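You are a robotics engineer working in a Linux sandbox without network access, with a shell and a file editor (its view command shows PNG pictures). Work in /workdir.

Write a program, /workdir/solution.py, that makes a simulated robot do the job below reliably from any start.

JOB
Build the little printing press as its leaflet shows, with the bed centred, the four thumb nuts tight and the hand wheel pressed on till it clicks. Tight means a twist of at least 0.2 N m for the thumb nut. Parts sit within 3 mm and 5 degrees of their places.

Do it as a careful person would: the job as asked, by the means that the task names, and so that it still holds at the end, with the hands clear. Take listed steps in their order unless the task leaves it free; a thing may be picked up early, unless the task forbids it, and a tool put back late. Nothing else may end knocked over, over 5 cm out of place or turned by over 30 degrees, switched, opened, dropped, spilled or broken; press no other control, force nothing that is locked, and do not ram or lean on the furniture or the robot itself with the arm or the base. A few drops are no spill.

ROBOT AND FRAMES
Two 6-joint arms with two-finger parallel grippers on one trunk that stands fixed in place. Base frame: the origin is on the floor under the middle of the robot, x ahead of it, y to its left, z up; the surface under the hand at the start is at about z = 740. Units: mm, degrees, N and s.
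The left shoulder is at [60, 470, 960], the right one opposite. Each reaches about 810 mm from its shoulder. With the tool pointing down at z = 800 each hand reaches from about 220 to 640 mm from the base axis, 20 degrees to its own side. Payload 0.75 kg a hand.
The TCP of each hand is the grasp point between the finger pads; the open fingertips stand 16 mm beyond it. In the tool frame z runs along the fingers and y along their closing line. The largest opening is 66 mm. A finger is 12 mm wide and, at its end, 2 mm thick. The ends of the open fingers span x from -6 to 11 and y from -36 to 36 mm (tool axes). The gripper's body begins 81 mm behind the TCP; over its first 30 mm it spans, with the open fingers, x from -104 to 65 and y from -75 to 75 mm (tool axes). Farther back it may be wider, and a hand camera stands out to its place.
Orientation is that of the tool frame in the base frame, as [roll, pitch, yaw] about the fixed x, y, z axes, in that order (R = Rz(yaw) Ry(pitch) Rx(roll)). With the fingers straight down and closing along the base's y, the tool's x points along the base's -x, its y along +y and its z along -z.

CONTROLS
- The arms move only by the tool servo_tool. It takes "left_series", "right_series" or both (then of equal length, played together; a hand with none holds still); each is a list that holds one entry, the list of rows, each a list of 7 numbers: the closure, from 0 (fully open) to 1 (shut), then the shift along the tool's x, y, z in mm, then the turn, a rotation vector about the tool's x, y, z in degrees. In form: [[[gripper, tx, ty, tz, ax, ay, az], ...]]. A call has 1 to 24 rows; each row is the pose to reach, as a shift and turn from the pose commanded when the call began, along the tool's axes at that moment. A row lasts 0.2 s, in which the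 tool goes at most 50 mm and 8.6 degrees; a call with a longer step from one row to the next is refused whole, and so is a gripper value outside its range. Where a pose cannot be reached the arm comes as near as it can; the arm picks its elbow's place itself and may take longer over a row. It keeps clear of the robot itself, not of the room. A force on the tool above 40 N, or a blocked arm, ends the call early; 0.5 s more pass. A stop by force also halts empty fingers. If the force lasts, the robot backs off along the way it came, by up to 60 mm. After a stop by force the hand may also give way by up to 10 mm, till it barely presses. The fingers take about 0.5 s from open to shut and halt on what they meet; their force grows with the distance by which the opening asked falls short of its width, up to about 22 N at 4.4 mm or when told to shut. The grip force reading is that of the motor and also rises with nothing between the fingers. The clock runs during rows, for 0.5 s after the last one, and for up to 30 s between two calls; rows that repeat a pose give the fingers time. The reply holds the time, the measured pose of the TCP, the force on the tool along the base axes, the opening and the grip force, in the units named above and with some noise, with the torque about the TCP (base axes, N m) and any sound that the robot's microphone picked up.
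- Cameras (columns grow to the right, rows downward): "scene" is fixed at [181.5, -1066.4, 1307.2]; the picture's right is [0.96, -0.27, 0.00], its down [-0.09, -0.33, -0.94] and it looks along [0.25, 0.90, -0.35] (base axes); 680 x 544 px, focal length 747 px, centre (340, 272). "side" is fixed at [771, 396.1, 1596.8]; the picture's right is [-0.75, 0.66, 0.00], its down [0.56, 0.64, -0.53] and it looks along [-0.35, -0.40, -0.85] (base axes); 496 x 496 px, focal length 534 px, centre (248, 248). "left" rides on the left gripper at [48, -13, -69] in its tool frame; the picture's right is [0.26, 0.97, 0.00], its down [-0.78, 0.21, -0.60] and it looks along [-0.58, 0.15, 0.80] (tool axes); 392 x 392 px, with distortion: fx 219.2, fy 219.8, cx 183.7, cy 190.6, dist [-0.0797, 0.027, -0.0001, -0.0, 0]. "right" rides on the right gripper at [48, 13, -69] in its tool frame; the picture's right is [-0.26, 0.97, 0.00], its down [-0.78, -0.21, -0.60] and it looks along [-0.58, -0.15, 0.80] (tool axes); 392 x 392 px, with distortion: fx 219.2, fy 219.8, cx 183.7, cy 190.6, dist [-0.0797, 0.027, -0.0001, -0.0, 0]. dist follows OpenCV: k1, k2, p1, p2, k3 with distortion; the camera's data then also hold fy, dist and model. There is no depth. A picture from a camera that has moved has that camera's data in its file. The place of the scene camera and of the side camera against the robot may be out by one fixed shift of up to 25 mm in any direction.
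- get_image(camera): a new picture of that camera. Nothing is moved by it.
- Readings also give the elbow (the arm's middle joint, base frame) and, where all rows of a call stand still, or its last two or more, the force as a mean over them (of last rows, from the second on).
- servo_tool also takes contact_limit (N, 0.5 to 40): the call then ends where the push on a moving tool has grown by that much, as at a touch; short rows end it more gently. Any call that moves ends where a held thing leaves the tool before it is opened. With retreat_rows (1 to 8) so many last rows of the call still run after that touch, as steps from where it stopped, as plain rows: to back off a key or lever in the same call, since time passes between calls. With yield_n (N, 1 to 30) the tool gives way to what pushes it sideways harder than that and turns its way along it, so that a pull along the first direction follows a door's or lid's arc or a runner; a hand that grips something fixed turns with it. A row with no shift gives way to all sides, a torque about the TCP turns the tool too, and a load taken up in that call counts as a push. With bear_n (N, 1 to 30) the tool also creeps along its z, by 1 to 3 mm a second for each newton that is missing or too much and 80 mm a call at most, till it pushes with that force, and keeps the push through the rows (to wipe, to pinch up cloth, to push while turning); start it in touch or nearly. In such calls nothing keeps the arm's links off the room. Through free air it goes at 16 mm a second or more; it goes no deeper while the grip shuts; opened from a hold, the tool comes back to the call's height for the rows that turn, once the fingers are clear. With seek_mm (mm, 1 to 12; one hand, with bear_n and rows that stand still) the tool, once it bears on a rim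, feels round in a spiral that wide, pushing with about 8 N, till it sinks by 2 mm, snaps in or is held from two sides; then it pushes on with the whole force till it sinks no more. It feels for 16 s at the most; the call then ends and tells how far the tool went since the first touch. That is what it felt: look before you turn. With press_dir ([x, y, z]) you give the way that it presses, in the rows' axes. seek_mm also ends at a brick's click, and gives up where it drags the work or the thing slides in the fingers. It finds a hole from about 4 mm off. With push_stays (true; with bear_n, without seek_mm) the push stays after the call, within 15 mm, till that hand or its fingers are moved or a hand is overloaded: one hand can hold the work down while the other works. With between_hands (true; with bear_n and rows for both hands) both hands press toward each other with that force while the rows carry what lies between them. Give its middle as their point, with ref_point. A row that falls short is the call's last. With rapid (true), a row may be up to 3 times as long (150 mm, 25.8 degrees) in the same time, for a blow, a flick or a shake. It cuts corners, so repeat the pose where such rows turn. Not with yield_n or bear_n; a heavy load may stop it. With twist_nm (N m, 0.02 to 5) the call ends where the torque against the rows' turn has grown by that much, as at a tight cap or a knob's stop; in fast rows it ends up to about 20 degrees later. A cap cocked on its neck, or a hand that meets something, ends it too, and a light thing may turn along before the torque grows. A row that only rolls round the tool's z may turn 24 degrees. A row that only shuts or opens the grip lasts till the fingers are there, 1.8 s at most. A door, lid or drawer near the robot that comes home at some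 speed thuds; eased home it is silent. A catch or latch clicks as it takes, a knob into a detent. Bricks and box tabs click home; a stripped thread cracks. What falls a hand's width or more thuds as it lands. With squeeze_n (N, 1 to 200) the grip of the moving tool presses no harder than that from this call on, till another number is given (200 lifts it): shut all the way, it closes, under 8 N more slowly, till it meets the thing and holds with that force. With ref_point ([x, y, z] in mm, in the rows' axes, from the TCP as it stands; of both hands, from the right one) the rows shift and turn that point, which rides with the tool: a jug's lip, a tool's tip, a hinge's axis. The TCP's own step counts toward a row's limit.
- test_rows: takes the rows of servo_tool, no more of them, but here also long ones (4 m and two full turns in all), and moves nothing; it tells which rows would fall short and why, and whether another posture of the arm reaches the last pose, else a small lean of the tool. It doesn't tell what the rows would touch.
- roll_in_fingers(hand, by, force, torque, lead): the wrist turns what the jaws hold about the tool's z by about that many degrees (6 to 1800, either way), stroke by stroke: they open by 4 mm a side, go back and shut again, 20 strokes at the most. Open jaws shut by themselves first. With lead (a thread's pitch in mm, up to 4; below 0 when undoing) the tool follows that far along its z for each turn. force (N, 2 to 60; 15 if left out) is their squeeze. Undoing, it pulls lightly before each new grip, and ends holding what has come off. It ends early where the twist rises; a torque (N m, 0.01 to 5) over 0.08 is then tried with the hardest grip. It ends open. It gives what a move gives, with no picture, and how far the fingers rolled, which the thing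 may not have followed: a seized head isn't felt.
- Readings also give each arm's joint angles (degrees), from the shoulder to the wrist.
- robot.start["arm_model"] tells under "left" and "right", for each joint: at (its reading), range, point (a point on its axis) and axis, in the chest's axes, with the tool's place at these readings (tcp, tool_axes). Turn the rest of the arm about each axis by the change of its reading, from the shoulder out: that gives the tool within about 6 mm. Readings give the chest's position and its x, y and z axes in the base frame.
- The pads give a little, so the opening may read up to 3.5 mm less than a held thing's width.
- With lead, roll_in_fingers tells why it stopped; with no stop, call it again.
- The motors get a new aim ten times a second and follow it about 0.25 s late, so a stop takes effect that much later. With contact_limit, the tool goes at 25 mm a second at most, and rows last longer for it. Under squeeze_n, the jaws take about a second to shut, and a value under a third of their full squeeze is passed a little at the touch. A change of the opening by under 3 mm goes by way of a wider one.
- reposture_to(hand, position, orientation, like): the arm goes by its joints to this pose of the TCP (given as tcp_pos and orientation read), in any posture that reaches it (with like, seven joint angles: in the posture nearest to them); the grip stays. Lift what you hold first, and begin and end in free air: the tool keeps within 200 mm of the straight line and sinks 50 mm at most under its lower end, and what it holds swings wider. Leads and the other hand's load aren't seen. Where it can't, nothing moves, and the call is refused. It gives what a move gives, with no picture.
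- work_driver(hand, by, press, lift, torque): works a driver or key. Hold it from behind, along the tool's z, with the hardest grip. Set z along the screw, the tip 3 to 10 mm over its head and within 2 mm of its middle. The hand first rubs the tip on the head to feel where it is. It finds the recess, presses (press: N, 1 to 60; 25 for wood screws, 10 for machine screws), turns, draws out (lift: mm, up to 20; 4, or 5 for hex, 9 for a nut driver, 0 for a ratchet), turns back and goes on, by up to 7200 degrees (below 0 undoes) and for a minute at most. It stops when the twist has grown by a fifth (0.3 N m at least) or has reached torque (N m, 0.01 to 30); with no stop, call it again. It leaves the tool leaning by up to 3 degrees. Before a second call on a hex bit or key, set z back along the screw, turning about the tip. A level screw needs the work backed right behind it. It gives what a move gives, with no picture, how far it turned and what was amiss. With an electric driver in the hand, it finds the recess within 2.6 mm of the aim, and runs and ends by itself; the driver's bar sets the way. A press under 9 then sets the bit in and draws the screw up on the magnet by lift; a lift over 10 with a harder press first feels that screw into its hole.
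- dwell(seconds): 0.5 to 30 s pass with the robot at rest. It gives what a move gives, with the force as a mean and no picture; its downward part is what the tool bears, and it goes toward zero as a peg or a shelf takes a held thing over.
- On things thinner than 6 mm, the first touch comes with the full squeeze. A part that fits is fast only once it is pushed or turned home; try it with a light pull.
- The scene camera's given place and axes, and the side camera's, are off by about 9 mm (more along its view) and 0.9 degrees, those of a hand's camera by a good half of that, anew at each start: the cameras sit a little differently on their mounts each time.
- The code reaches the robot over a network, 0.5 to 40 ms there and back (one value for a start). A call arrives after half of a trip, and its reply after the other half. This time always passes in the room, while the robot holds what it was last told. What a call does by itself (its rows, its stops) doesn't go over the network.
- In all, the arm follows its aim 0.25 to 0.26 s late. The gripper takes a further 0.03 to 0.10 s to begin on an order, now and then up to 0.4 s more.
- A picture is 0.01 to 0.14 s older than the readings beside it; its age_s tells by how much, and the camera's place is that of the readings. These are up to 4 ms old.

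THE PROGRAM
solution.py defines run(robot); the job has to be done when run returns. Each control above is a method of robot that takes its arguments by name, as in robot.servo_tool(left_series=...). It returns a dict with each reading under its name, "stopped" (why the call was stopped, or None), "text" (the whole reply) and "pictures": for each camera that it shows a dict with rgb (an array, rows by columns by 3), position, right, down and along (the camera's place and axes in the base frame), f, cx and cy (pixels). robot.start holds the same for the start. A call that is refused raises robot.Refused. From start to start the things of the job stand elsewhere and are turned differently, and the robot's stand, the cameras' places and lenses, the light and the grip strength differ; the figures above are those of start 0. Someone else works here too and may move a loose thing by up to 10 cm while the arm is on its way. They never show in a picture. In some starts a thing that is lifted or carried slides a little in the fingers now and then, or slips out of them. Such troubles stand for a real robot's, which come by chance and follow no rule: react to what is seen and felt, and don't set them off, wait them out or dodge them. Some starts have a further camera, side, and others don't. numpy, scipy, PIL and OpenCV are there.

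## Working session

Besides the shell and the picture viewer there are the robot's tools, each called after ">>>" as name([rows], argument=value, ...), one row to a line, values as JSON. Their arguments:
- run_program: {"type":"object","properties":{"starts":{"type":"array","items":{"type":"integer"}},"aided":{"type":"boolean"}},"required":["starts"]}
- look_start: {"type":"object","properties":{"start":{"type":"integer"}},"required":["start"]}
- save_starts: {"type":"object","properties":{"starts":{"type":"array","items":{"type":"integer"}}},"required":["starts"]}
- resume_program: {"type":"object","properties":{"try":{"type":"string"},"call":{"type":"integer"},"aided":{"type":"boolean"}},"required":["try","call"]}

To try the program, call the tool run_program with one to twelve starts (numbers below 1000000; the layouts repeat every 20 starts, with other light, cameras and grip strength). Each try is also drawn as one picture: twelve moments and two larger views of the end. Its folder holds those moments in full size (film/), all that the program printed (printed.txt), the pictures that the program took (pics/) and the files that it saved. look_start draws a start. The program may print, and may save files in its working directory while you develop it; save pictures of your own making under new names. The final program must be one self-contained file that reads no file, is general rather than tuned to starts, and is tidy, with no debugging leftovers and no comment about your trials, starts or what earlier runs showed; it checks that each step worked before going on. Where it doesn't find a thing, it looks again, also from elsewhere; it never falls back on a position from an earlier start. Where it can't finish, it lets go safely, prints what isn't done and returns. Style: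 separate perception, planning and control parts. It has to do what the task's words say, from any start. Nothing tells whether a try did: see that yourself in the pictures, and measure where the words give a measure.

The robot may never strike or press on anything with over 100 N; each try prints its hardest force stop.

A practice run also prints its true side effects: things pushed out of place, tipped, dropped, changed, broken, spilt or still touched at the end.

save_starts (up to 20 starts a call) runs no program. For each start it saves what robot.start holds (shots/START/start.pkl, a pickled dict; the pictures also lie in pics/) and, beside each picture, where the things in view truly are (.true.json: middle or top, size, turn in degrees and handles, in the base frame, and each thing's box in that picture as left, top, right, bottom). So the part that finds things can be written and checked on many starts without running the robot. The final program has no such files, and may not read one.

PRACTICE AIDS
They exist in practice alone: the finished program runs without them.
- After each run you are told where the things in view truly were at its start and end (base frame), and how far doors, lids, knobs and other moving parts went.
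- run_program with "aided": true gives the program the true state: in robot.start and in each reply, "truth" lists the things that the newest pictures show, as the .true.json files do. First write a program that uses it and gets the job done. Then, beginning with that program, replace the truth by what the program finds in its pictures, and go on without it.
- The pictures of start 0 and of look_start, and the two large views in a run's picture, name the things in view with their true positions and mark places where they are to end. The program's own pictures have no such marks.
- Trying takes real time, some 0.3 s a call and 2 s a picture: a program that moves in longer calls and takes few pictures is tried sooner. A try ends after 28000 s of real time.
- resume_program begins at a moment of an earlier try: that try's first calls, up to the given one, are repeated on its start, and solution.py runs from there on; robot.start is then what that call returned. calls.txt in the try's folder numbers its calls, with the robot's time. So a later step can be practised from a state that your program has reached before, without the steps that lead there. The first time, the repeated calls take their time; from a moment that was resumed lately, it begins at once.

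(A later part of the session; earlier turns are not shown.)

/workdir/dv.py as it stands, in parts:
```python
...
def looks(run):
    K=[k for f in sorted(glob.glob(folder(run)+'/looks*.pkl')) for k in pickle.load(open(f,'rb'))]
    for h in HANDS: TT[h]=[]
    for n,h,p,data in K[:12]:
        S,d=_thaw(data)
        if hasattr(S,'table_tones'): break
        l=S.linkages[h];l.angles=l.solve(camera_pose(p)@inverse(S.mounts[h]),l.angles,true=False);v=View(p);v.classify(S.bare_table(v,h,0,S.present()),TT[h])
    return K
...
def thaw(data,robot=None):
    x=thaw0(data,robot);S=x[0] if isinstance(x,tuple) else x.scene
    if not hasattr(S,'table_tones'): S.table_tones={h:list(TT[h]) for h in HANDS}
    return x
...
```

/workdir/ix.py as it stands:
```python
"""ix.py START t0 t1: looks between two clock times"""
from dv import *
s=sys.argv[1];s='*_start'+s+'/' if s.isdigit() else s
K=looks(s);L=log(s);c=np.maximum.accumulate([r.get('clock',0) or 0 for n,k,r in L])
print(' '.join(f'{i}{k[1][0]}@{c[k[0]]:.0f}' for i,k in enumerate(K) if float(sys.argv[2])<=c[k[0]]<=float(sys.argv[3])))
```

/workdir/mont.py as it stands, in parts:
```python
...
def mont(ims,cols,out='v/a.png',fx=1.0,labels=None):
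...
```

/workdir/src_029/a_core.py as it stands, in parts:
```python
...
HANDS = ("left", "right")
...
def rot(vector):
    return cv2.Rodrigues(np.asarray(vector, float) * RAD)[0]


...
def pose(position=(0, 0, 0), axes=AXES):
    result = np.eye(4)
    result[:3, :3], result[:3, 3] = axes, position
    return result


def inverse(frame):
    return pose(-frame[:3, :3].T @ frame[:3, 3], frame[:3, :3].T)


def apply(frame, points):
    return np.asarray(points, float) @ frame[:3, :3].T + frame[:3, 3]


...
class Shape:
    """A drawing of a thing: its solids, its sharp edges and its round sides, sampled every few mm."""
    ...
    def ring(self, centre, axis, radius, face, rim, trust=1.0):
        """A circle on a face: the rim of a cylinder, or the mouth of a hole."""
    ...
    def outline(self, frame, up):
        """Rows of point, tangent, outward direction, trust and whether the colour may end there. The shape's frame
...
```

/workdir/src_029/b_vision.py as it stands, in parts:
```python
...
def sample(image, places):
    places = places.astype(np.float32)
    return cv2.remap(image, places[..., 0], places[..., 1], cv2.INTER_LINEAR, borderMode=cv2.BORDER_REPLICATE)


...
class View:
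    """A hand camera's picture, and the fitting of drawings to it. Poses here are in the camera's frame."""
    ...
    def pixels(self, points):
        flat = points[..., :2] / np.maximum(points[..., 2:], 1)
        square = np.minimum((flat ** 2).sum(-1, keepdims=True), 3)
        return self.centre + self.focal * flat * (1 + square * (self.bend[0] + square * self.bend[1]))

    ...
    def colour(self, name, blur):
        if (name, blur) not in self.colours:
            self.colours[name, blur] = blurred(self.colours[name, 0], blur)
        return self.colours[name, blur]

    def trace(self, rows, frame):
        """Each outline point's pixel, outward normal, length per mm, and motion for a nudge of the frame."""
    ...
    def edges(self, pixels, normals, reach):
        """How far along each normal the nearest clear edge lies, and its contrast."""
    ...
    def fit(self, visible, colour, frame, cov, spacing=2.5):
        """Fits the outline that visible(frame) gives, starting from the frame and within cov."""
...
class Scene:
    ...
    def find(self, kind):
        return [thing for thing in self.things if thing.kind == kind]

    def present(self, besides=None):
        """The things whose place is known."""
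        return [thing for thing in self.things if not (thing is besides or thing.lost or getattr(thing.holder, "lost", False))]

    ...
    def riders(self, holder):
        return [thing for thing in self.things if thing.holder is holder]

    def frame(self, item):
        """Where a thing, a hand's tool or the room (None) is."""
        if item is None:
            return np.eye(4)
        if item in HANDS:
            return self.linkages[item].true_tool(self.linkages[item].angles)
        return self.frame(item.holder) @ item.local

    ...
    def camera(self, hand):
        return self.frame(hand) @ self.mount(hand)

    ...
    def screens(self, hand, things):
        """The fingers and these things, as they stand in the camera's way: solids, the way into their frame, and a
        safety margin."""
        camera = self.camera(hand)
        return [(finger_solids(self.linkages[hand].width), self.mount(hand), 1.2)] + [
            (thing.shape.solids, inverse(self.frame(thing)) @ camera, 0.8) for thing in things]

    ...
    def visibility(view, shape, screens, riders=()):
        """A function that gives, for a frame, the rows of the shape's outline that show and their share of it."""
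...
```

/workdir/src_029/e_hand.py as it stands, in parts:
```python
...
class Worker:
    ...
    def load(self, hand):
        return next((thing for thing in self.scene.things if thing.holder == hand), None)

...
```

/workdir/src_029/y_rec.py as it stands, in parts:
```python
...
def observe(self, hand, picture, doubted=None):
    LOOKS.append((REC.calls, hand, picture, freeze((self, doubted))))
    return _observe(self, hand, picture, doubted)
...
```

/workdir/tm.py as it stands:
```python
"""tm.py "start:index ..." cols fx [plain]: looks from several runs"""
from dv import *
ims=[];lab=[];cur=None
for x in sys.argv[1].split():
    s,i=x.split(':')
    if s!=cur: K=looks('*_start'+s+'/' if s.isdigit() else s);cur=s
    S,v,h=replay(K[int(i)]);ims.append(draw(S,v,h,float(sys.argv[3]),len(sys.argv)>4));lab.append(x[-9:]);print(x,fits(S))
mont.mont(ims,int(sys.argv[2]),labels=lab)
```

```bash
cd /workdir && grep -n -E "silver|TROUBLE|DROPPED|==" runs/029_start126/notes.txt | sed -n 1,60p | cut -c1-200; OMP_NUM_THREADS=1 timeout 300 python3 ix.py 126 505 625
```

```text
1:== survey call 26 clock 37.1 real 52
11:== base call 119 clock 172.9 real 211
24:== 0 saddle call 151 clock 208.9 real 252
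35:== 1 saddle call 178 clock 242.1 real 292
42:== 2 black roller call 202 clock 274.2 real 329
49:== 3 rest call 226 clock 305.1 real 364
62:== 4 rest call 271 clock 353.2 real 426
81:== 5 spacer call 311 clock 400.9 real 490
95:== 6 spacer call 343 clock 441.2 real 550
100:TROUBLE let go on purpose 471.3 
101:DROPPED bed [557.3 259.1 884.4]
108:== 7 bed call 393 clock 512.5 real 626
109:pick right silver roller [ 688.1 -145.7  760.4] tilt 34 32 34.6 532.4
110:ARMED silver roller {'in': 'sweep', 'share': 0.29217844585060326}
111:TROUBLE let go on purpose 536.0 
112:DROPPED silver roller [572.6 -53.8 835.2]
113:pick right silver roller [619.5 -81.  758.9] tilt 32 32 31.4 580.8
114:peck silver roller [0. 0.] [ 0.1  0.1  8.8 -0.2 -0.1  0.1]
119:seated silver roller [-0.7  0.4  0.3  0.  -0.3  0.1] [90.  40.  83.7] 606.1
120:== 8 silver roller call 442 clock 606.1 real 744
128:== 9 clamp call 467 clock 636.9 real 784
131:TROUBLE let go on purpose 653.5 
132:DROPPED clamp [342.  -89.8 889.9]
147:== 10 clamp call 526 clock 705.8 real 890
150:TROUBLE let go on purpose 721.6 
151:DROPPED nut [472.4 241.1 841.3]
169:== 11 nut call 631 clock 857.8 real 1164
172:TROUBLE let go on purpose 875.7 
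173:DROPPED wheel [ 351.7 -126.2  890.6]
174:TROUBLE the wheel lies the other way round 889.1 
187:TROUBLE the wheel does not sit at its place 940.5 
188:TROUBLE the wheel is not where it was 947.1 
201:TROUBLE the wheel does not sit at its place 1008.4 
202:TROUBLE the wheel is not where it was 1015.0 
203:TROUBLE the wheel lies the other way round 1033.4 
216:TROUBLE the wheel does not sit at its place 1083.3 
217:TROUBLE the wheel is not where it was 1090.0 
218:TROUBLE the wheel lies the other way round 1103.9 
93l@512 94r@521 95r@522 96r@534 97r@543 98r@555 99r@574 100r@575 101r@582 102r@592 103r@595 104r@606 105l@613 106l@615 107l@622 108l@625
```

```bash
cd /workdir && OMP_NUM_THREADS=1 timeout 300 python3 tm.py "126:97 126:98 126:99 126:100 126:101 126:102 126:103 126:104" 4 1.2
```

```text
126:97 nut:0.93/0.80 nut:0.85/0.84 silver? wheel:0.63/0.49
126:98 nut:0.96/0.80 silver:0.93/0.47 wheel:0.90/0.63
126:99 nut:0.81/0.84 silver:0.93/0.48 wheel:0.84/0.47
126:100 nut:1.00/0.82 silver:0.92/0.47 wheel:0.74/0.43
126:101 nut:0.88/0.78 silver*:0.84/0.44 wheel:0.89/0.48
126:102 base:0.99/0.73 clamp:0.88/0.78 nut:0.99/0.87 bed*:0.95/0.32 nut:0.94/0.88 nut:0.96/0.82 spacer*:0.99/0.71 silver*:0.81/0.40 rest*:0.94/0.67
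126:103 base:0.97/0.70 clamp:0.88/0.70 spacer*:0.95/0.32 nut:0.96/0.88 bed*:0.98/0.36 rest*:0.94/0.41 spacer*:0.96/0.33 silver*:0.74/0.24 rest*:0.98/0.73
126:104 base:0.90/0.80 clamp:1.00/0.81 spacer*:0.98/0.44 nut:0.93/0.87 bed*:0.98/0.35 rest*:0.93/0.37 nut:0.94/0.86 spacer*:0.99/0.38 silver*:0.90/0.40 rest*:1.00/0.77
```

View /workdir/v/a.png

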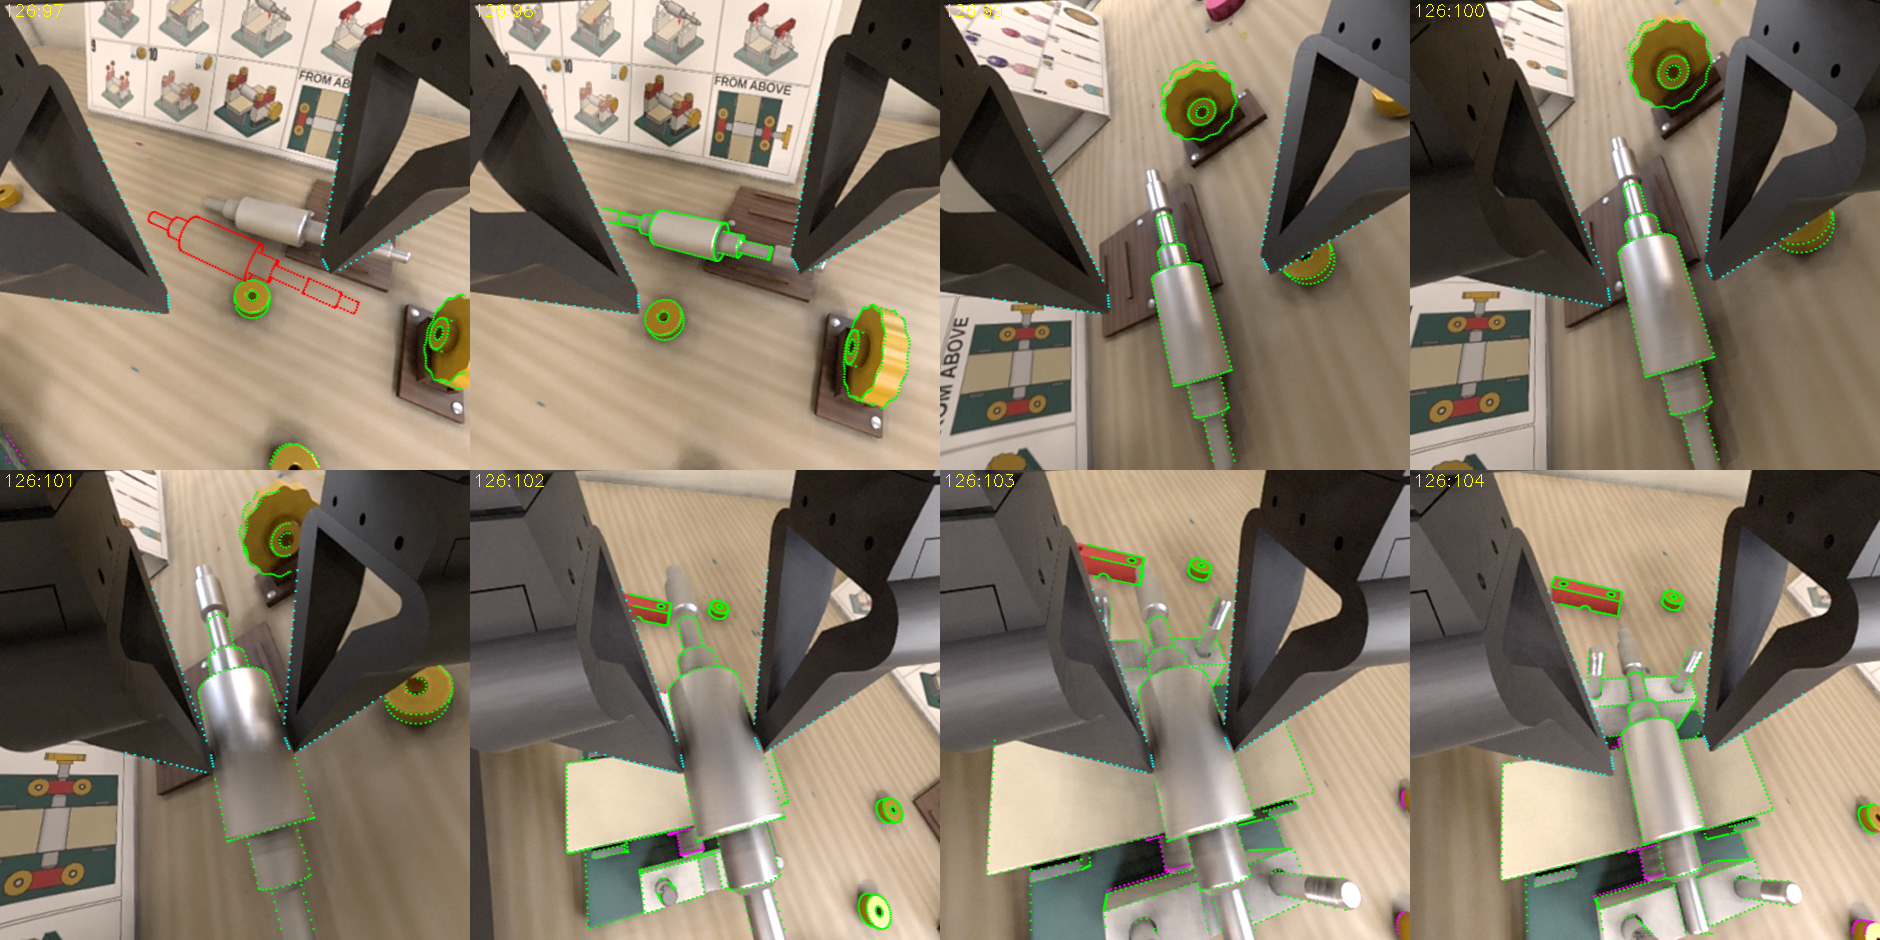

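```bash
cd /workdir && cat > z5.py <<'E'
from dv import *
out=[]
for s in sys.argv[2:]:
    K=looks('*_start'+s+'/')
    for i,(n,h,p,data) in enumerate(K):
        S,d=thaw(data)
        R=[t for t in S.find('silver roller') if not t.lost]
        if not R: continue
        t=R[0];seen=inverse(S.camera(h))@S.frame(t)
        if np.linalg.norm(seen[:3,3])>330 or not v_ok(S,h,t) if 0 else np.linalg.norm(seen[:3,3])>330: continue
        if any(r.kind=='nut' for r in S.riders(S.find('base')[0])): break
        if seen[2,3]<30: continue
        S.discover=lambda *a:None
        S.weigh_sides=lambda *a:None
        v=S.observe(h,p,d)
        if not t.fit: continue
        vis=S.visibility(v,t.shape,S.screens(h,S.present(t)));row=[int(s),i,0 if t.holder is None else 1 if t.holder in HANDS else 2,np.linalg.norm(seen[:3,3])]
        for F in (t.fit.frame,t.fit.frame@pose(axes=rot(X*180))):
            rows,_=vis(F);rows=rows[t.shape.telltale(*rows[:,:3].T)]
            if len(rows)<4: row+=[0,0,0,0,0,0];continue
            bare=(sample(v.colour('bare',0),v.pixels(apply(F,rows[None,:,:3]*Y)))**2).mean()
            px,nm,ln,_=v.trace(rows,F);g,c=v.edges(px,nm,2)
            row+=[len(rows),ln.mean(),bare,((np.abs(g)<1.1)&(c>0.025)).mean(),((np.abs(g)<1.6)&(c>0.025)).mean(),((np.abs(g)<1.6)&(c>0.05)).mean()]
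        out.append(row)
pickle.dump(out,open(sys.argv[1],'wb'))
E
(OMP_NUM_THREADS=1 timeout 560 python3 z5.py v/s1.pkl 126 127 128 129 130 131 114 115 116 &) ; OMP_NUM_THREADS=1 timeout 560 python3 z5.py v/s2.pkl 132 133 134 135 136 137 117 118 119; sleep 20; ls -la v/s?.pkl
```

```text
-rw-r--r-- 1 agent agent  34358 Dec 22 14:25 v/s1.pkl
-rw-r--r-- 1 agent agent  34352 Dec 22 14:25 v/s2.pkl
-rw-r--r-- 1 agent agent 461149 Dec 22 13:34 v/sa.pkl
-rw-r--r-- 1 agent agent 379051 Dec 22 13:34 v/sb.pkl
```

```bash
cd /workdir && cat > z4.py <<'E'
import pickle,numpy as np
np.set_printoptions(suppress=True,linewidth=200,precision=2)
A=np.array(pickle.load(open('v/s1.pkl','rb'))+pickle.load(open('v/s2.pkl','rb')))
w=(A[:,0]==126)&(A[:,1]>97);A[w]=A[w][:,[0,1,2,3,10,11,12,13,14,15,4,5,6,7,8,9]]
print(A[w])
for hold in (0,1,2):
  for lo,hi in ((0,150),(150,220),(220,330)):
    B=A[(A[:,2]==hold)&(A[:,3]>lo)&(A[:,3]<=hi)]
    for nm,o in (('true',4),('rival',10)):
        C=B[B[:,o]>=20]
        if len(C): print(hold,lo,nm,len(C),*[np.percentile(C[:,o+k],(2,10,50,90,98)) for k in (2,3,4,5)])
E
python3 z4.py
```

```text
[[126.    99.     0.   157.64  44.     0.95   0.     0.55   0.73   0.68   0.     0.     0.     0.     0.     0.  ]
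 [126.   100.     0.   131.96  44.     1.04   0.     0.55   0.61   0.55   0.     0.     0.     0.     0.     0.  ]
 [126.   101.     1.   105.7   44.     1.17   0.01   0.45   0.48   0.39   0.     0.     0.     0.     0.     0.  ]
 [126.   102.     1.   106.15  44.     1.16   0.     0.11   0.23   0.18   0.     0.     0.     0.     0.     0.  ]
 [126.   103.     1.   106.14  44.     1.15   0.     0.2    0.3    0.14   0.     0.     0.     0.     0.     0.  ]
 [126.   104.     2.   148.46  44.     0.95   0.     0.27   0.41   0.25   0.     0.     0.     0.     0.     0.  ]
 [126.   108.     2.   167.87  31.     1.19   0.     0.58   0.74   0.23   0.     0.     0.     0.     0.     0.  ]
 [126.   109.     2.   159.47  32.     1.28   0.01   0.56   0.66   0.38   0.     0.     0.     0.     0.     0.  ]
 [126.   110.     2.   149.42  46.     1.41   0.     0.5    0.63   0.33   0.     0.     0.     0.     0.     0.  ]
 [126.   114.     2.   212.34   0.     0.     0.     0.     0.     0.    49.     1.23   0.     0.24   0.37   0.33]
 [126.   119.     2.   181.16   0.     0.     0.     0.     0.     0.    29.     1.08   0.97   0.     0.     0.  ]
 [126.   120.     2.   173.7    0.     0.     0.     0.     0.     0.    33.     1.15   0.95   0.     0.     0.  ]
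 [126.   121.     2.   176.68   0.     0.     0.     0.     0.     0.    32.     1.13   0.95   0.     0.     0.  ]
 [126.   122.     2.   177.46   0.     0.     0.     0.     0.     0.    32.     1.12   0.93   0.     0.     0.  ]
 [126.   132.     2.   166.53  46.     1.72   0.12   0.11   0.22   0.11   0.     0.     0.     0.     0.     0.  ]
 [126.   133.     2.   159.87  46.     1.86   0.14   0.04   0.28   0.15   0.     0.     0.     0.     0.     0.  ]
 [126.   134.     2.   160.44  46.     1.88   0.14   0.11   0.33   0.17   0.     0.     0.     0.     0.     0.  ]]
0 0 true 2 [0.02 0.09 0.45 0.81 0.89] [0.01 0.05 0.27 0.49 0.53] [0.01 0.06 0.31 0.55 0.6 ] [0.01 0.05 0.27 0.49 0.53]
0 0 rival 47 [0.76 0.8  0.87 0.91 0.93] [0.   0.   0.03 0.19 0.29] [0.   0.   0.07 0.3  0.45] [0.   0.   0.   0.11 0.2 ]
0 150 true 13 [0.   0.   0.   0.02 0.03] [0.36 0.48 0.55 0.59 0.62] [0.54 0.55 0.61 0.75 0.77] [0.5  0.51 0.6  0.69 0.76]
0 150 rival 53 [0.   0.09 0.89 0.92 0.95] [0.   0.02 0.36 0.59 0.66] [0.   0.04 0.5  0.7  0.79] [0.   0.   0.1  0.43 0.64]
0 220 true 59 [0.   0.   0.06 0.65 0.92] [0.4  0.47 0.63 0.8  0.91] [0.55 0.64 0.84 0.98 1.  ] [0.46 0.52 0.7  0.89 0.93]
0 220 rival 39 [0.   0.   0.18 0.92 0.95] [0.02 0.1  0.28 0.51 0.57] [0.21 0.29 0.42 0.73 0.79] [0.   0.   0.15 0.4  0.57]
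1 0 true 3 [0.   0.   0.   0.   0.01] [0.12 0.13 0.2  0.4  0.44] [0.23 0.24 0.3  0.44 0.47] [0.14 0.15 0.18 0.35 0.38]
1 0 rival 70 [0.   0.01 0.69 0.76 0.78] [0.   0.02 0.14 0.42 0.53] [0.   0.03 0.25 0.52 0.66] [0.   0.   0.04 0.34 0.41]
2 0 true 14 [0. 0. 0. 0. 0.] [0.33 0.53 0.63 0.66 0.76] [0.47 0.65 0.72 0.78 0.85] [0.27 0.43 0.7  0.78 0.81]
2 0 rival 21 [0.19 0.6  0.84 0.89 0.93] [0.01 0.02 0.2  0.32 0.49] [0.03 0.07 0.29 0.47 0.68] [0.   0.   0.05 0.17 0.22]
2 150 true 30 [0.   0.   0.   0.14 0.15] [0.08 0.34 0.72 0.83 0.87] [0.26 0.51 0.82 0.94 1.  ] [0.13 0.22 0.77 0.91 0.95]
2 150 rival 92 [0.38 0.7  0.82 0.96 0.97] [0.   0.   0.07 0.17 0.25] [0.   0.02 0.1  0.2  0.37] [0.   0.   0.   0.11 0.27]
2 220 true 4 [0.04 0.06 0.12 0.17 0.18] [0.51 0.53 0.59 0.61 0.61] [0.63 0.65 0.69 0.7  0.71] [0.53 0.55 0.6  0.68 0.7 ]
2 220 rival 4 [0.53 0.54 0.6  0.68 0.7 ] [0.09 0.1  0.16 0.3  0.34] [0.12 0.13 0.17 0.36 0.42] [0.07 0.09 0.15 0.3  0.35]
```

```bash
cd /workdir && sed -n '/== 11 nut/,$p' runs/029_start127/notes.txt | cut -c1-170; OMP_NUM_THREADS=1 timeout 300 python3 ix.py 127 1150 1600
```

```text
== 11 nut call 931 clock 1303.5 real 1689
pick right wheel [ 563.1 -222.1  772.8] tilt 6 54 53.7 1318.8
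ARMED wheel {'in': 'sweep', 'share': 0.7608122177471615}
TROUBLE let go on purpose 1323.3 
DROPPED wheel [ 309.9 -124.4  904. ]
TROUBLE the fingers cannot get at the wheel 1333.0 
TROUBLE the wheel is no longer where it was 1356.7 
pick right wheel [ 312.7 -154.   745.3] tilt 32 54 54.6 1368.9
peck wheel [0. 0.] [-1.2  0.9 15.8  0.6  0.9  0.1]
   slide 12.5 None [ 2.6  0.6 12.8 -0.1 -0.1 -0.1] [-4.6, -5.1, 4.6]
   slide 8.3 0.3 [ 4.5  1.6  8.8 -0.  -0.3 -0.4] [-4.5, -5.1, 5.0]
   slide 4 0.8 [ 8.5  2.4  7.   0.5 -0.8 -0.4] [-3.0, -8.5, 3.1]
   press 3 [ 7.8  3.6  6.7  0.6 -0.5 -0.4] [-2.8, -8.1, 3.7] None
   press 5 [ 7.3  3.8  6.4  0.9 -0.3 -0.6] [-4.6, -10.0, -6.8] None
   press 7 [ 5.8  4.5  5.4  1.2  0.1 -0.7] [-1.4, -10.3, -8.2] None
   press 8.5 [ 2.5  4.9  2.7  1.7  1.1 -1.1] [-4.6, -11.5, -7.5] None
   press 10 [-0.2  5.   0.3  2.3  2.  -1.2] [-2.2, -11.9, -8.1] None
   press 12 [-5.   7.  -3.6  3.3  3.4 -1.4] [-2.0, -11.6, -12.5] None
   pressed [ 0.6  5.8  2.5  3.   2.5 -1.3] False
seated wheel [ 0.  -0.   2.5  0.  -0.  -0. ] None 1398.3
seated wheel [ 0.  -0.   2.5  0.  -0.  -0. ] None 1402.8
seated wheel [ 0.  -0.   2.5  0.   0.  -0. ] None 1407.0
seated wheel [ 0.  -0.   2.5  0.  -0.  -0. ] None 1413.0
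TROUBLE the wheel does not sit at its place 1413.0 
TROUBLE the wheel is not where it was 1419.5 
TROUBLE the wheel lies the other way round 1431.3 
pick right wheel [ 303.9 -216.9  745.6] tilt 42 54 54.2 1445.1
peck wheel [0. 0.] [ 0.5 -0.4 17.1  0.   0.5 -0.4]
   slide 12.5 None [ 1.5 -0.6 12.7  0.2 -0.  -0.2] [-4.7, -6.1, 4.2]
   slide 8.2 0.2 [ 2.7 -0.2  8.  -0.1 -0.  -0.1] [-4.3, -5.5, 4.6]
   slide 4 0.0 [ 5.   0.7  6.7  0.2 -0.4 -0.2] [-8.4, -12.8, 4.6]
   press 3 [ 5.3  1.3  6.6  0.5 -0.4 -0.3] [-3.8, -11.6, 0.9] None
   press 5 [ 3.9  1.8  5.7  1.1  0.1 -0.8] [-4.6, -14.1, -4.9] None
   press 7 [ 1.6  3.9  4.   2.2  0.9 -1.3] [-2.2, -13.5, -2.8] None
   press 8.5 [-0.1  5.5  2.8  3.   1.5 -1.8] [-3.8, -17.1, -3.3] None
   press 10 [-3.4  8.8  0.8  4.3  2.7 -2.5] [-3.4, -17.1, -3.8] None
   press 12 [-7.9 11.2 -2.5  5.7  4.3 -3.3] [-2.9, -17.6, -6.4] None
   pressed [-4.7  3.1  6.4  7.5  6.7 -2.7] False
seated wheel [ 0.  -0.   6.4  0.  -0.  -0. ] None 1473.2
seated wheel [ 0.  -0.   6.4  0.  -0.  -0. ] None 1477.4
seated wheel [ 0.  -0.   6.4  0.  -0.  -0. ] None 1481.5
seated wheel [ 0.  -0.   6.4  0.   0.  -0. ] None 1487.5
TROUBLE the wheel does not sit at its place 1487.5 
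TROUBLE the wheel is not where it was 1494.4 
TROUBLE the fingers cannot get at the wheel 1502.6 
TROUBLE the wheel lies the other way round 1528.2 
206l@1156 207l@1159 208l@1161 209l@1166 210l@1174 211l@1178 212l@1190 213l@1201 214l@1212 215l@1223 216l@1234 217l@1251 218l@1268 219l@1280 220l@1291 221l@1304 222r@1311 223r@1313 224r@1320 225r@1329 226r@1333 227r@1348 228r@1355 229r@1357 230r@1363 231r@1365 232r@1370 233r@1378 234r@1381 235r@1396 236r@1398 237r@1403 238r@1403 239r@1407 240r@1407 241r@1413 242r@1413 243r@1420 244r@1424 245r@1427 246r@1431 247r@1440 248r@1442 249r@1446 250r@1453 251r@1456 252r@1471 253r@1473 254r@1477 255r@1477 256r@1482 257r@1482 258r@1488 259r@1488 260r@1494 261r@1499 262r@1503 263r@1519 264r@1528
```

```bash
cd /workdir && OMP_NUM_THREADS=1 timeout 300 python3 tm.py "127:225 127:226 127:227 127:228 127:229 127:230 127:231 127:232 127:234 127:235 127:246 127:247 127:248 127:249 127:251 127:252" 4 1.2
```

```text
127:225 base:0.97/0.84 nut:1.00/0.84 clamp*:1.00/0.81 nut*:0.86/0.53 rest*:0.95/0.63 clamp*:0.96/0.80 saddle*:0.95/0.62 wheel? spacer*:1.00/0.82
127:226 base:0.91/0.83 nut:0.92/0.84 clamp*:1.00/0.80 spacer*:1.00/0.52 nut*:0.82/0.54 rest*:0.67/0.25 clamp*:0.98/0.77 saddle*:1.00/0.61 silver*:0.70/0.20 rest*:0.89/0.66 wheel:0.75/0.52 spacer*:1.00/0.76
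127:227 base:0.97/0.84 nut:1.00/0.82 nut*:0.68/0.56 rest*:0.87/0.56 clamp*:0.95/0.82 saddle*:1.00/0.64 wheel:0.91/0.49 spacer*:1.00/0.82
127:228 base:1.00/0.87 nut:0.94/0.86 saddle*:1.00/0.63 wheel:0.76/0.52
127:229 base:1.00/0.86 nut:1.00/0.77 wheel:0.75/0.51
127:230 base:1.00/0.85 saddle*:0.92/0.67 wheel:1.00/0.75
127:231 base:1.00/0.85 saddle*:1.00/0.67 wheel:1.00/0.74
127:232 base:1.00/0.85 saddle*:1.00/0.70 wheel*:1.00/0.77
127:234 base:0.74/0.78 rest*:1.00/0.53 saddle*:0.93/0.53 rest*:0.96/0.64 wheel*:1.00/0.82 spacer*:1.00/0.62
127:235 base:0.87/0.75 rest*:0.93/0.60 saddle*:1.00/0.48 rest*:0.83/0.65 spacer*:1.00/0.50
127:246 base:0.83/0.79 nut:0.89/0.74 rest*:0.90/0.47 nut:0.84/0.66 clamp*:0.98/0.77 saddle*:1.00/0.43 wheel:0.68/0.47 spacer*:1.00/0.63
127:247 nut:0.93/0.84 wheel:1.00/0.76
127:248 wheel:1.00/0.74
127:249 wheel*:1.00/0.75
127:251 base:0.89/0.80 saddle*:0.98/0.47 rest*:1.00/0.68 wheel*:0.98/0.81
127:252 base:0.81/0.81 saddle*:1.00/0.52 rest*:0.85/0.63 wheel*:0.89/0.81 spacer*:1.00/0.54
```

View /workdir/v/a.png

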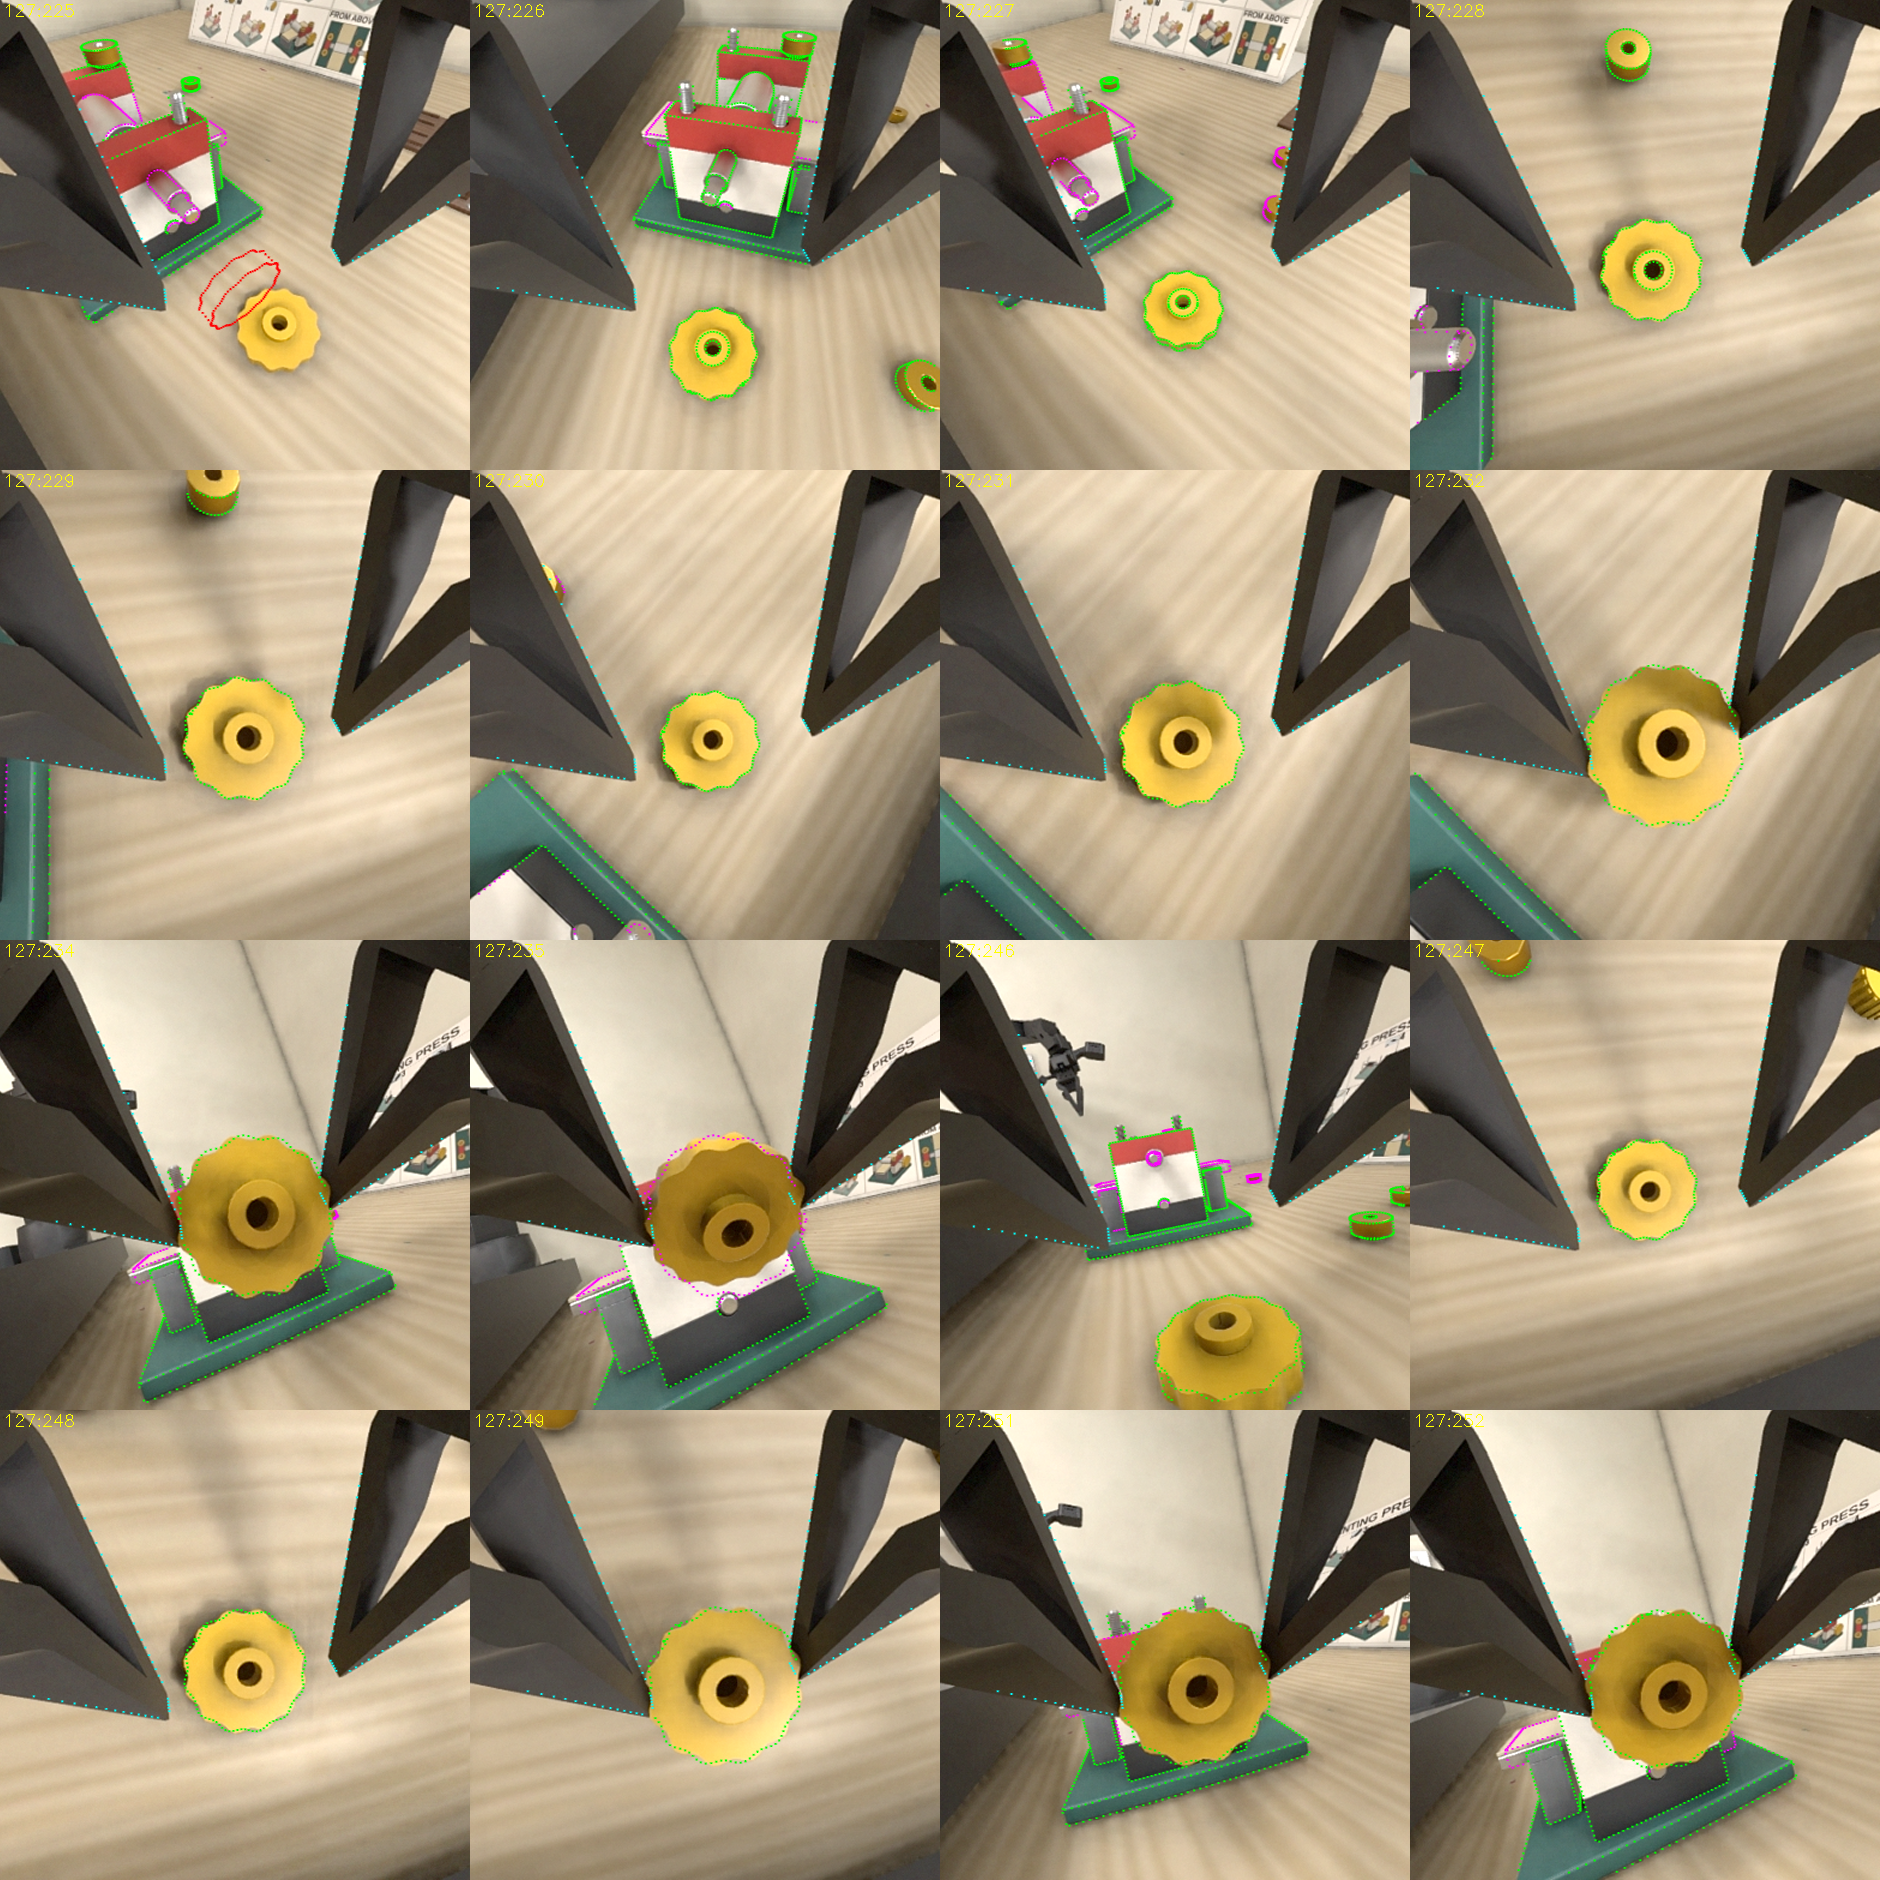

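```bash
cd /workdir && cat > z5.py <<'E'
from dv import *
out=[]
for s in sys.argv[2:]:
    K=looks('*_start'+s+'/')
    for i,(n,h,p,data) in enumerate(K):
        if h=='left': continue
        S,d=thaw(data)
        R=[t for t in S.find('wheel') if not t.lost]
        if not R: continue
        t=R[0];seen=inverse(S.camera(h))@S.frame(t)
        if np.linalg.norm(seen[:3,3])>230 or seen[2,3]<30: continue
        S.discover=lambda *a:None
        S.weigh_sides=lambda *a:None
        v=S.observe(h,p,d)
        if not t.fit or t.fit.share<0.5: continue
        out.append((int(s),i,0 if t.holder is None else 1 if t.holder in HANDS else 2,t.faith,t.fit.frame,S.frame(t),p,S.screens(h,S.present(t))[0][1],S.linkages[h].width,v.tones))
pickle.dump(out,open(sys.argv[1],'wb'))
E
(OMP_NUM_THREADS=1 timeout 560 python3 z5.py v/w1.pkl 126 127 128 129 130 131 114 &) ; OMP_NUM_THREADS=1 timeout 560 python3 z5.py v/w2.pkl 132 133 134 135 136 137 117 118; sleep 25; ls -la v/w?.pkl
cat > z4.py <<'E'
from dv import *
A=pickle.load(open('v/w1.pkl','rb'))+pickle.load(open('v/w2.pkl','rb'))
ims=[];lab=[]
for k,(s,i,hold,faith,F,W,p,_,_,_) in enumerate(A):
    if hold or faith is None: continue
    v=View(p);c=v.pixels(F[:3,3]);r=36*220/F[2,3]
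    im=cv2.getRectSubPix(p['rgb'],(int(2*r),int(2*r)),tuple(map(float,c)))[::-1,::-1]
    ims.append(cv2.resize(im,(140,140)));lab.append(f'{k} {"H" if inverse(F)[1,3]<0 else "b"}')
print(len(ims));mont.mont(ims,12,labels=lab)
E
python3 z4.py
```

```text
-rw-r--r-- 1 agent agent 338988592 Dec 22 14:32 v/w1.pkl
-rw-r--r-- 1 agent agent 311316062 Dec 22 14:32 v/w2.pkl
36
```

View /workdir/v/a.png

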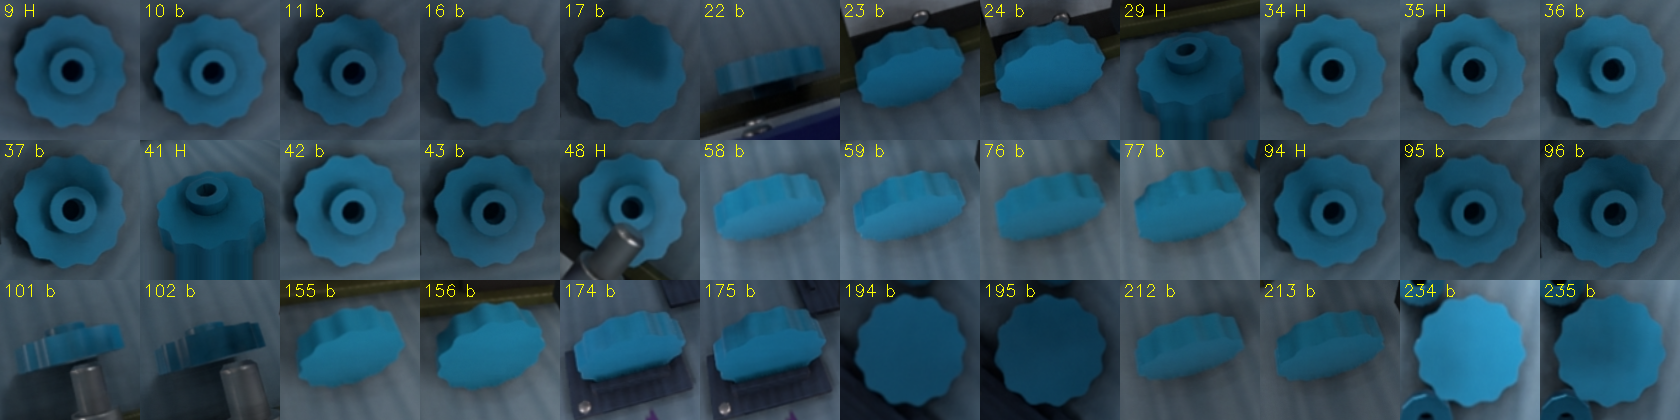

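```bash
cd /workdir && cat > z4.py <<'E'
from dv import *
A=pickle.load(open('v/w1.pkl','rb'))+pickle.load(open('v/w2.pkl','rb'))
over=pose(axes=rot(X*180))
sel=[]
for k,a in enumerate(A):
    F=a[4]
    if k in (10,11,36,37,42,43,95,96): F=F@over
    e=inverse(F)[:3,3]
    if e[1]<-20 and a[2]==0: sel.append((k,View(a[6]),F,np.degrees(np.arccos(-e[1]/np.linalg.norm(e))),np.linalg.norm(e)))
print([(k,round(an),round(d)) for k,v,F,an,d in sel])
def score(v,F,r,h):
    sh=Shape('yellow',1).ring((0,-h,0),1,r,-1,False);rows=sh.outline(F,v.up)
    px,nm,ln,_=v.trace(rows,F);g,c=v.edges(px,nm,2)
    return (np.exp(-g**2/1.0)*(c>0.025)).mean()
hs=np.arange(10,19.1,1)
for name,rs in (('hub',np.arange(9,12.6,.5)),('bore',np.arange(4,6.6,.5))):
  for grp in ((0,25),(25,90)):
    B=[x for x in sel if grp[0]<x[3]<grp[1]]
    print(name,grp,len(B),'h',hs)
    for r in rs: print(r,np.array([100*np.mean([score(v,F,r,h) for k,v,F,_,_ in B]) for h in hs]).round())
E
timeout 500 python3 z4.py
```

```text
[(1, 61, 213), (2, 68, 188), (3, 32, 220), (4, 26, 211), (5, 27, 212), (9, 5, 160), (10, 11, 161), (11, 12, 133), (29, 53, 131), (34, 5, 150), (35, 6, 125), (36, 7, 154), (37, 7, 123), (41, 51, 121), (42, 9, 150), (43, 12, 124), (48, 4, 151), (50, 69, 189), (68, 70, 213), (70, 77, 156), (71, 46, 160), (83, 67, 217), (94, 11, 142), (95, 12, 147), (96, 14, 117), (119, 66, 219), (121, 66, 219), (123, 65, 218), (125, 66, 221), (127, 71, 222), (129, 61, 229), (130, 58, 214), (131, 81, 198), (132, 80, 182), (147, 66, 224), (149, 71, 184), (150, 68, 171), (151, 69, 176), (166, 67, 225), (171, 84, 201), (182, 69, 219), (184, 48, 161), (185, 41, 148), (186, 60, 227), (187, 58, 212), (188, 81, 193), (189, 79, 179), (190, 74, 196), (205, 79, 160), (206, 59, 224), (207, 79, 182), (208, 80, 186), (224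, 77, 164), (229, 79, 224), (230, 78, 212), (242, 67, 216), (244, 57, 208), (255, 67, 216), (258, 56, 206), (259, 53, 192)]
hub (0, 25) 13 h [10. 11. 12. 13. 14. 15. 16. 17. 18. 19.]
9.0 [ 1.  1.  1.  1.  2.  3.  8. 14. 18. 20.]
9.5 [ 3.  4.  4.  6. 10. 17. 24. 28. 29. 29.]
10.0 [19. 19. 23. 29. 38. 42. 42. 40. 39. 37.]
10.5 [50. 54. 59. 62. 61. 55. 50. 46. 43. 40.]
11.0 [62. 69. 72. 67. 61. 54. 48. 43. 39. 35.]
11.5 [51. 47. 41. 37. 34. 33. 33. 33. 32. 31.]
12.0 [29. 21. 17. 16. 18. 19. 21. 24. 27. 29.]
12.5 [21. 21. 21. 23. 23. 23. 22. 23. 24. 24.]
hub (25, 90) 47 h [10. 11. 12. 13. 14. 15. 16. 17. 18. 19.]Traceback (most recent call last):
  File "/workdir/z4.py", line 20, in <module>
    for r in rs: print(r,np.array([100*np.mean([score(v,F,r,h) for k,v,F,_,_ in B]) for h in hs]).round())
                                                ~~~~~^^^^^^^^^
  File "/workdir/z4.py", line 13, in score
    px,nm,ln,_=v.trace(rows,F);g,c=v.edges(px,nm,2)
                                   ~~~~~~~^^^^^^^^^
  File "<string>", line 632, in edges
  File "<string>", line 632, in <genexpr>
  File "<string>", line 496, in sample
cv2.error: OpenCV(4.12.0) /io/opencv/modules/imgproc/src/imgwarp.cpp:1703: error: (-215:Assertion failed) !_map1.empty() in function 'remap'
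```

```bash
cd /workdir && sed -i 's/(25,90)/(25,70)/' z4.py && timeout 500 python3 z4.py | tail -n +11
```

```text
hub (25, 70) 31 h [10. 11. 12. 13. 14. 15. 16. 17. 18. 19.]
9.0 [39. 29. 13. 35. 39. 28. 34. 36. 30. 31.]
9.5 [33. 33. 23. 37. 36. 27. 34. 34. 28. 32.]
10.0 [28. 40. 42. 41. 31. 27. 34. 33. 27. 32.]
10.5 [27. 48. 67. 43. 26. 27. 34. 31. 27. 33.]
11.0 [28. 50. 84. 41. 24. 29. 33. 30. 28. 32.]
11.5 [28. 44. 76. 38. 24. 31. 32. 31. 29. 31.]
12.0 [26. 37. 54. 36. 28. 34. 33. 32. 31. 31.]
12.5 [27. 34. 36. 34. 33. 37. 33. 32. 33. 31.]
bore (0, 25) 13 h [10. 11. 12. 13. 14. 15. 16. 17. 18. 19.]
4.0 [17. 14. 12. 11. 12. 15. 20. 26. 28. 29.]
4.5 [38. 34. 31. 33. 38. 43. 44. 42. 40. 37.]
5.0 [57. 63. 69. 71. 69. 63. 56. 50. 45. 40.]
5.5 [56. 65. 69. 67. 62. 56. 49. 43. 37. 33.]
6.0 [40. 35. 29. 26. 25. 25. 26. 25. 23. 21.]
6.5 [15.  9.  6.  4.  4.  4.  6.  8. 11. 13.]
bore (25, 70) 31 h [10. 11. 12. 13. 14. 15. 16. 17. 18. 19.]
4.0 [25. 45. 65. 38. 35. 40. 36. 34. 33. 30.]
4.5 [22. 47. 81. 37. 32. 40. 35. 36. 34. 30.]
5.0 [23. 45. 84. 35. 29. 38. 34. 37. 34. 30.]
5.5 [26. 41. 66. 37. 31. 36. 32. 36. 35. 30.]
6.0 [29. 36. 40. 39. 34. 34. 32. 35. 36. 30.]
6.5 [33. 31. 22. 39. 37. 33. 31. 35. 38. 30.]
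```

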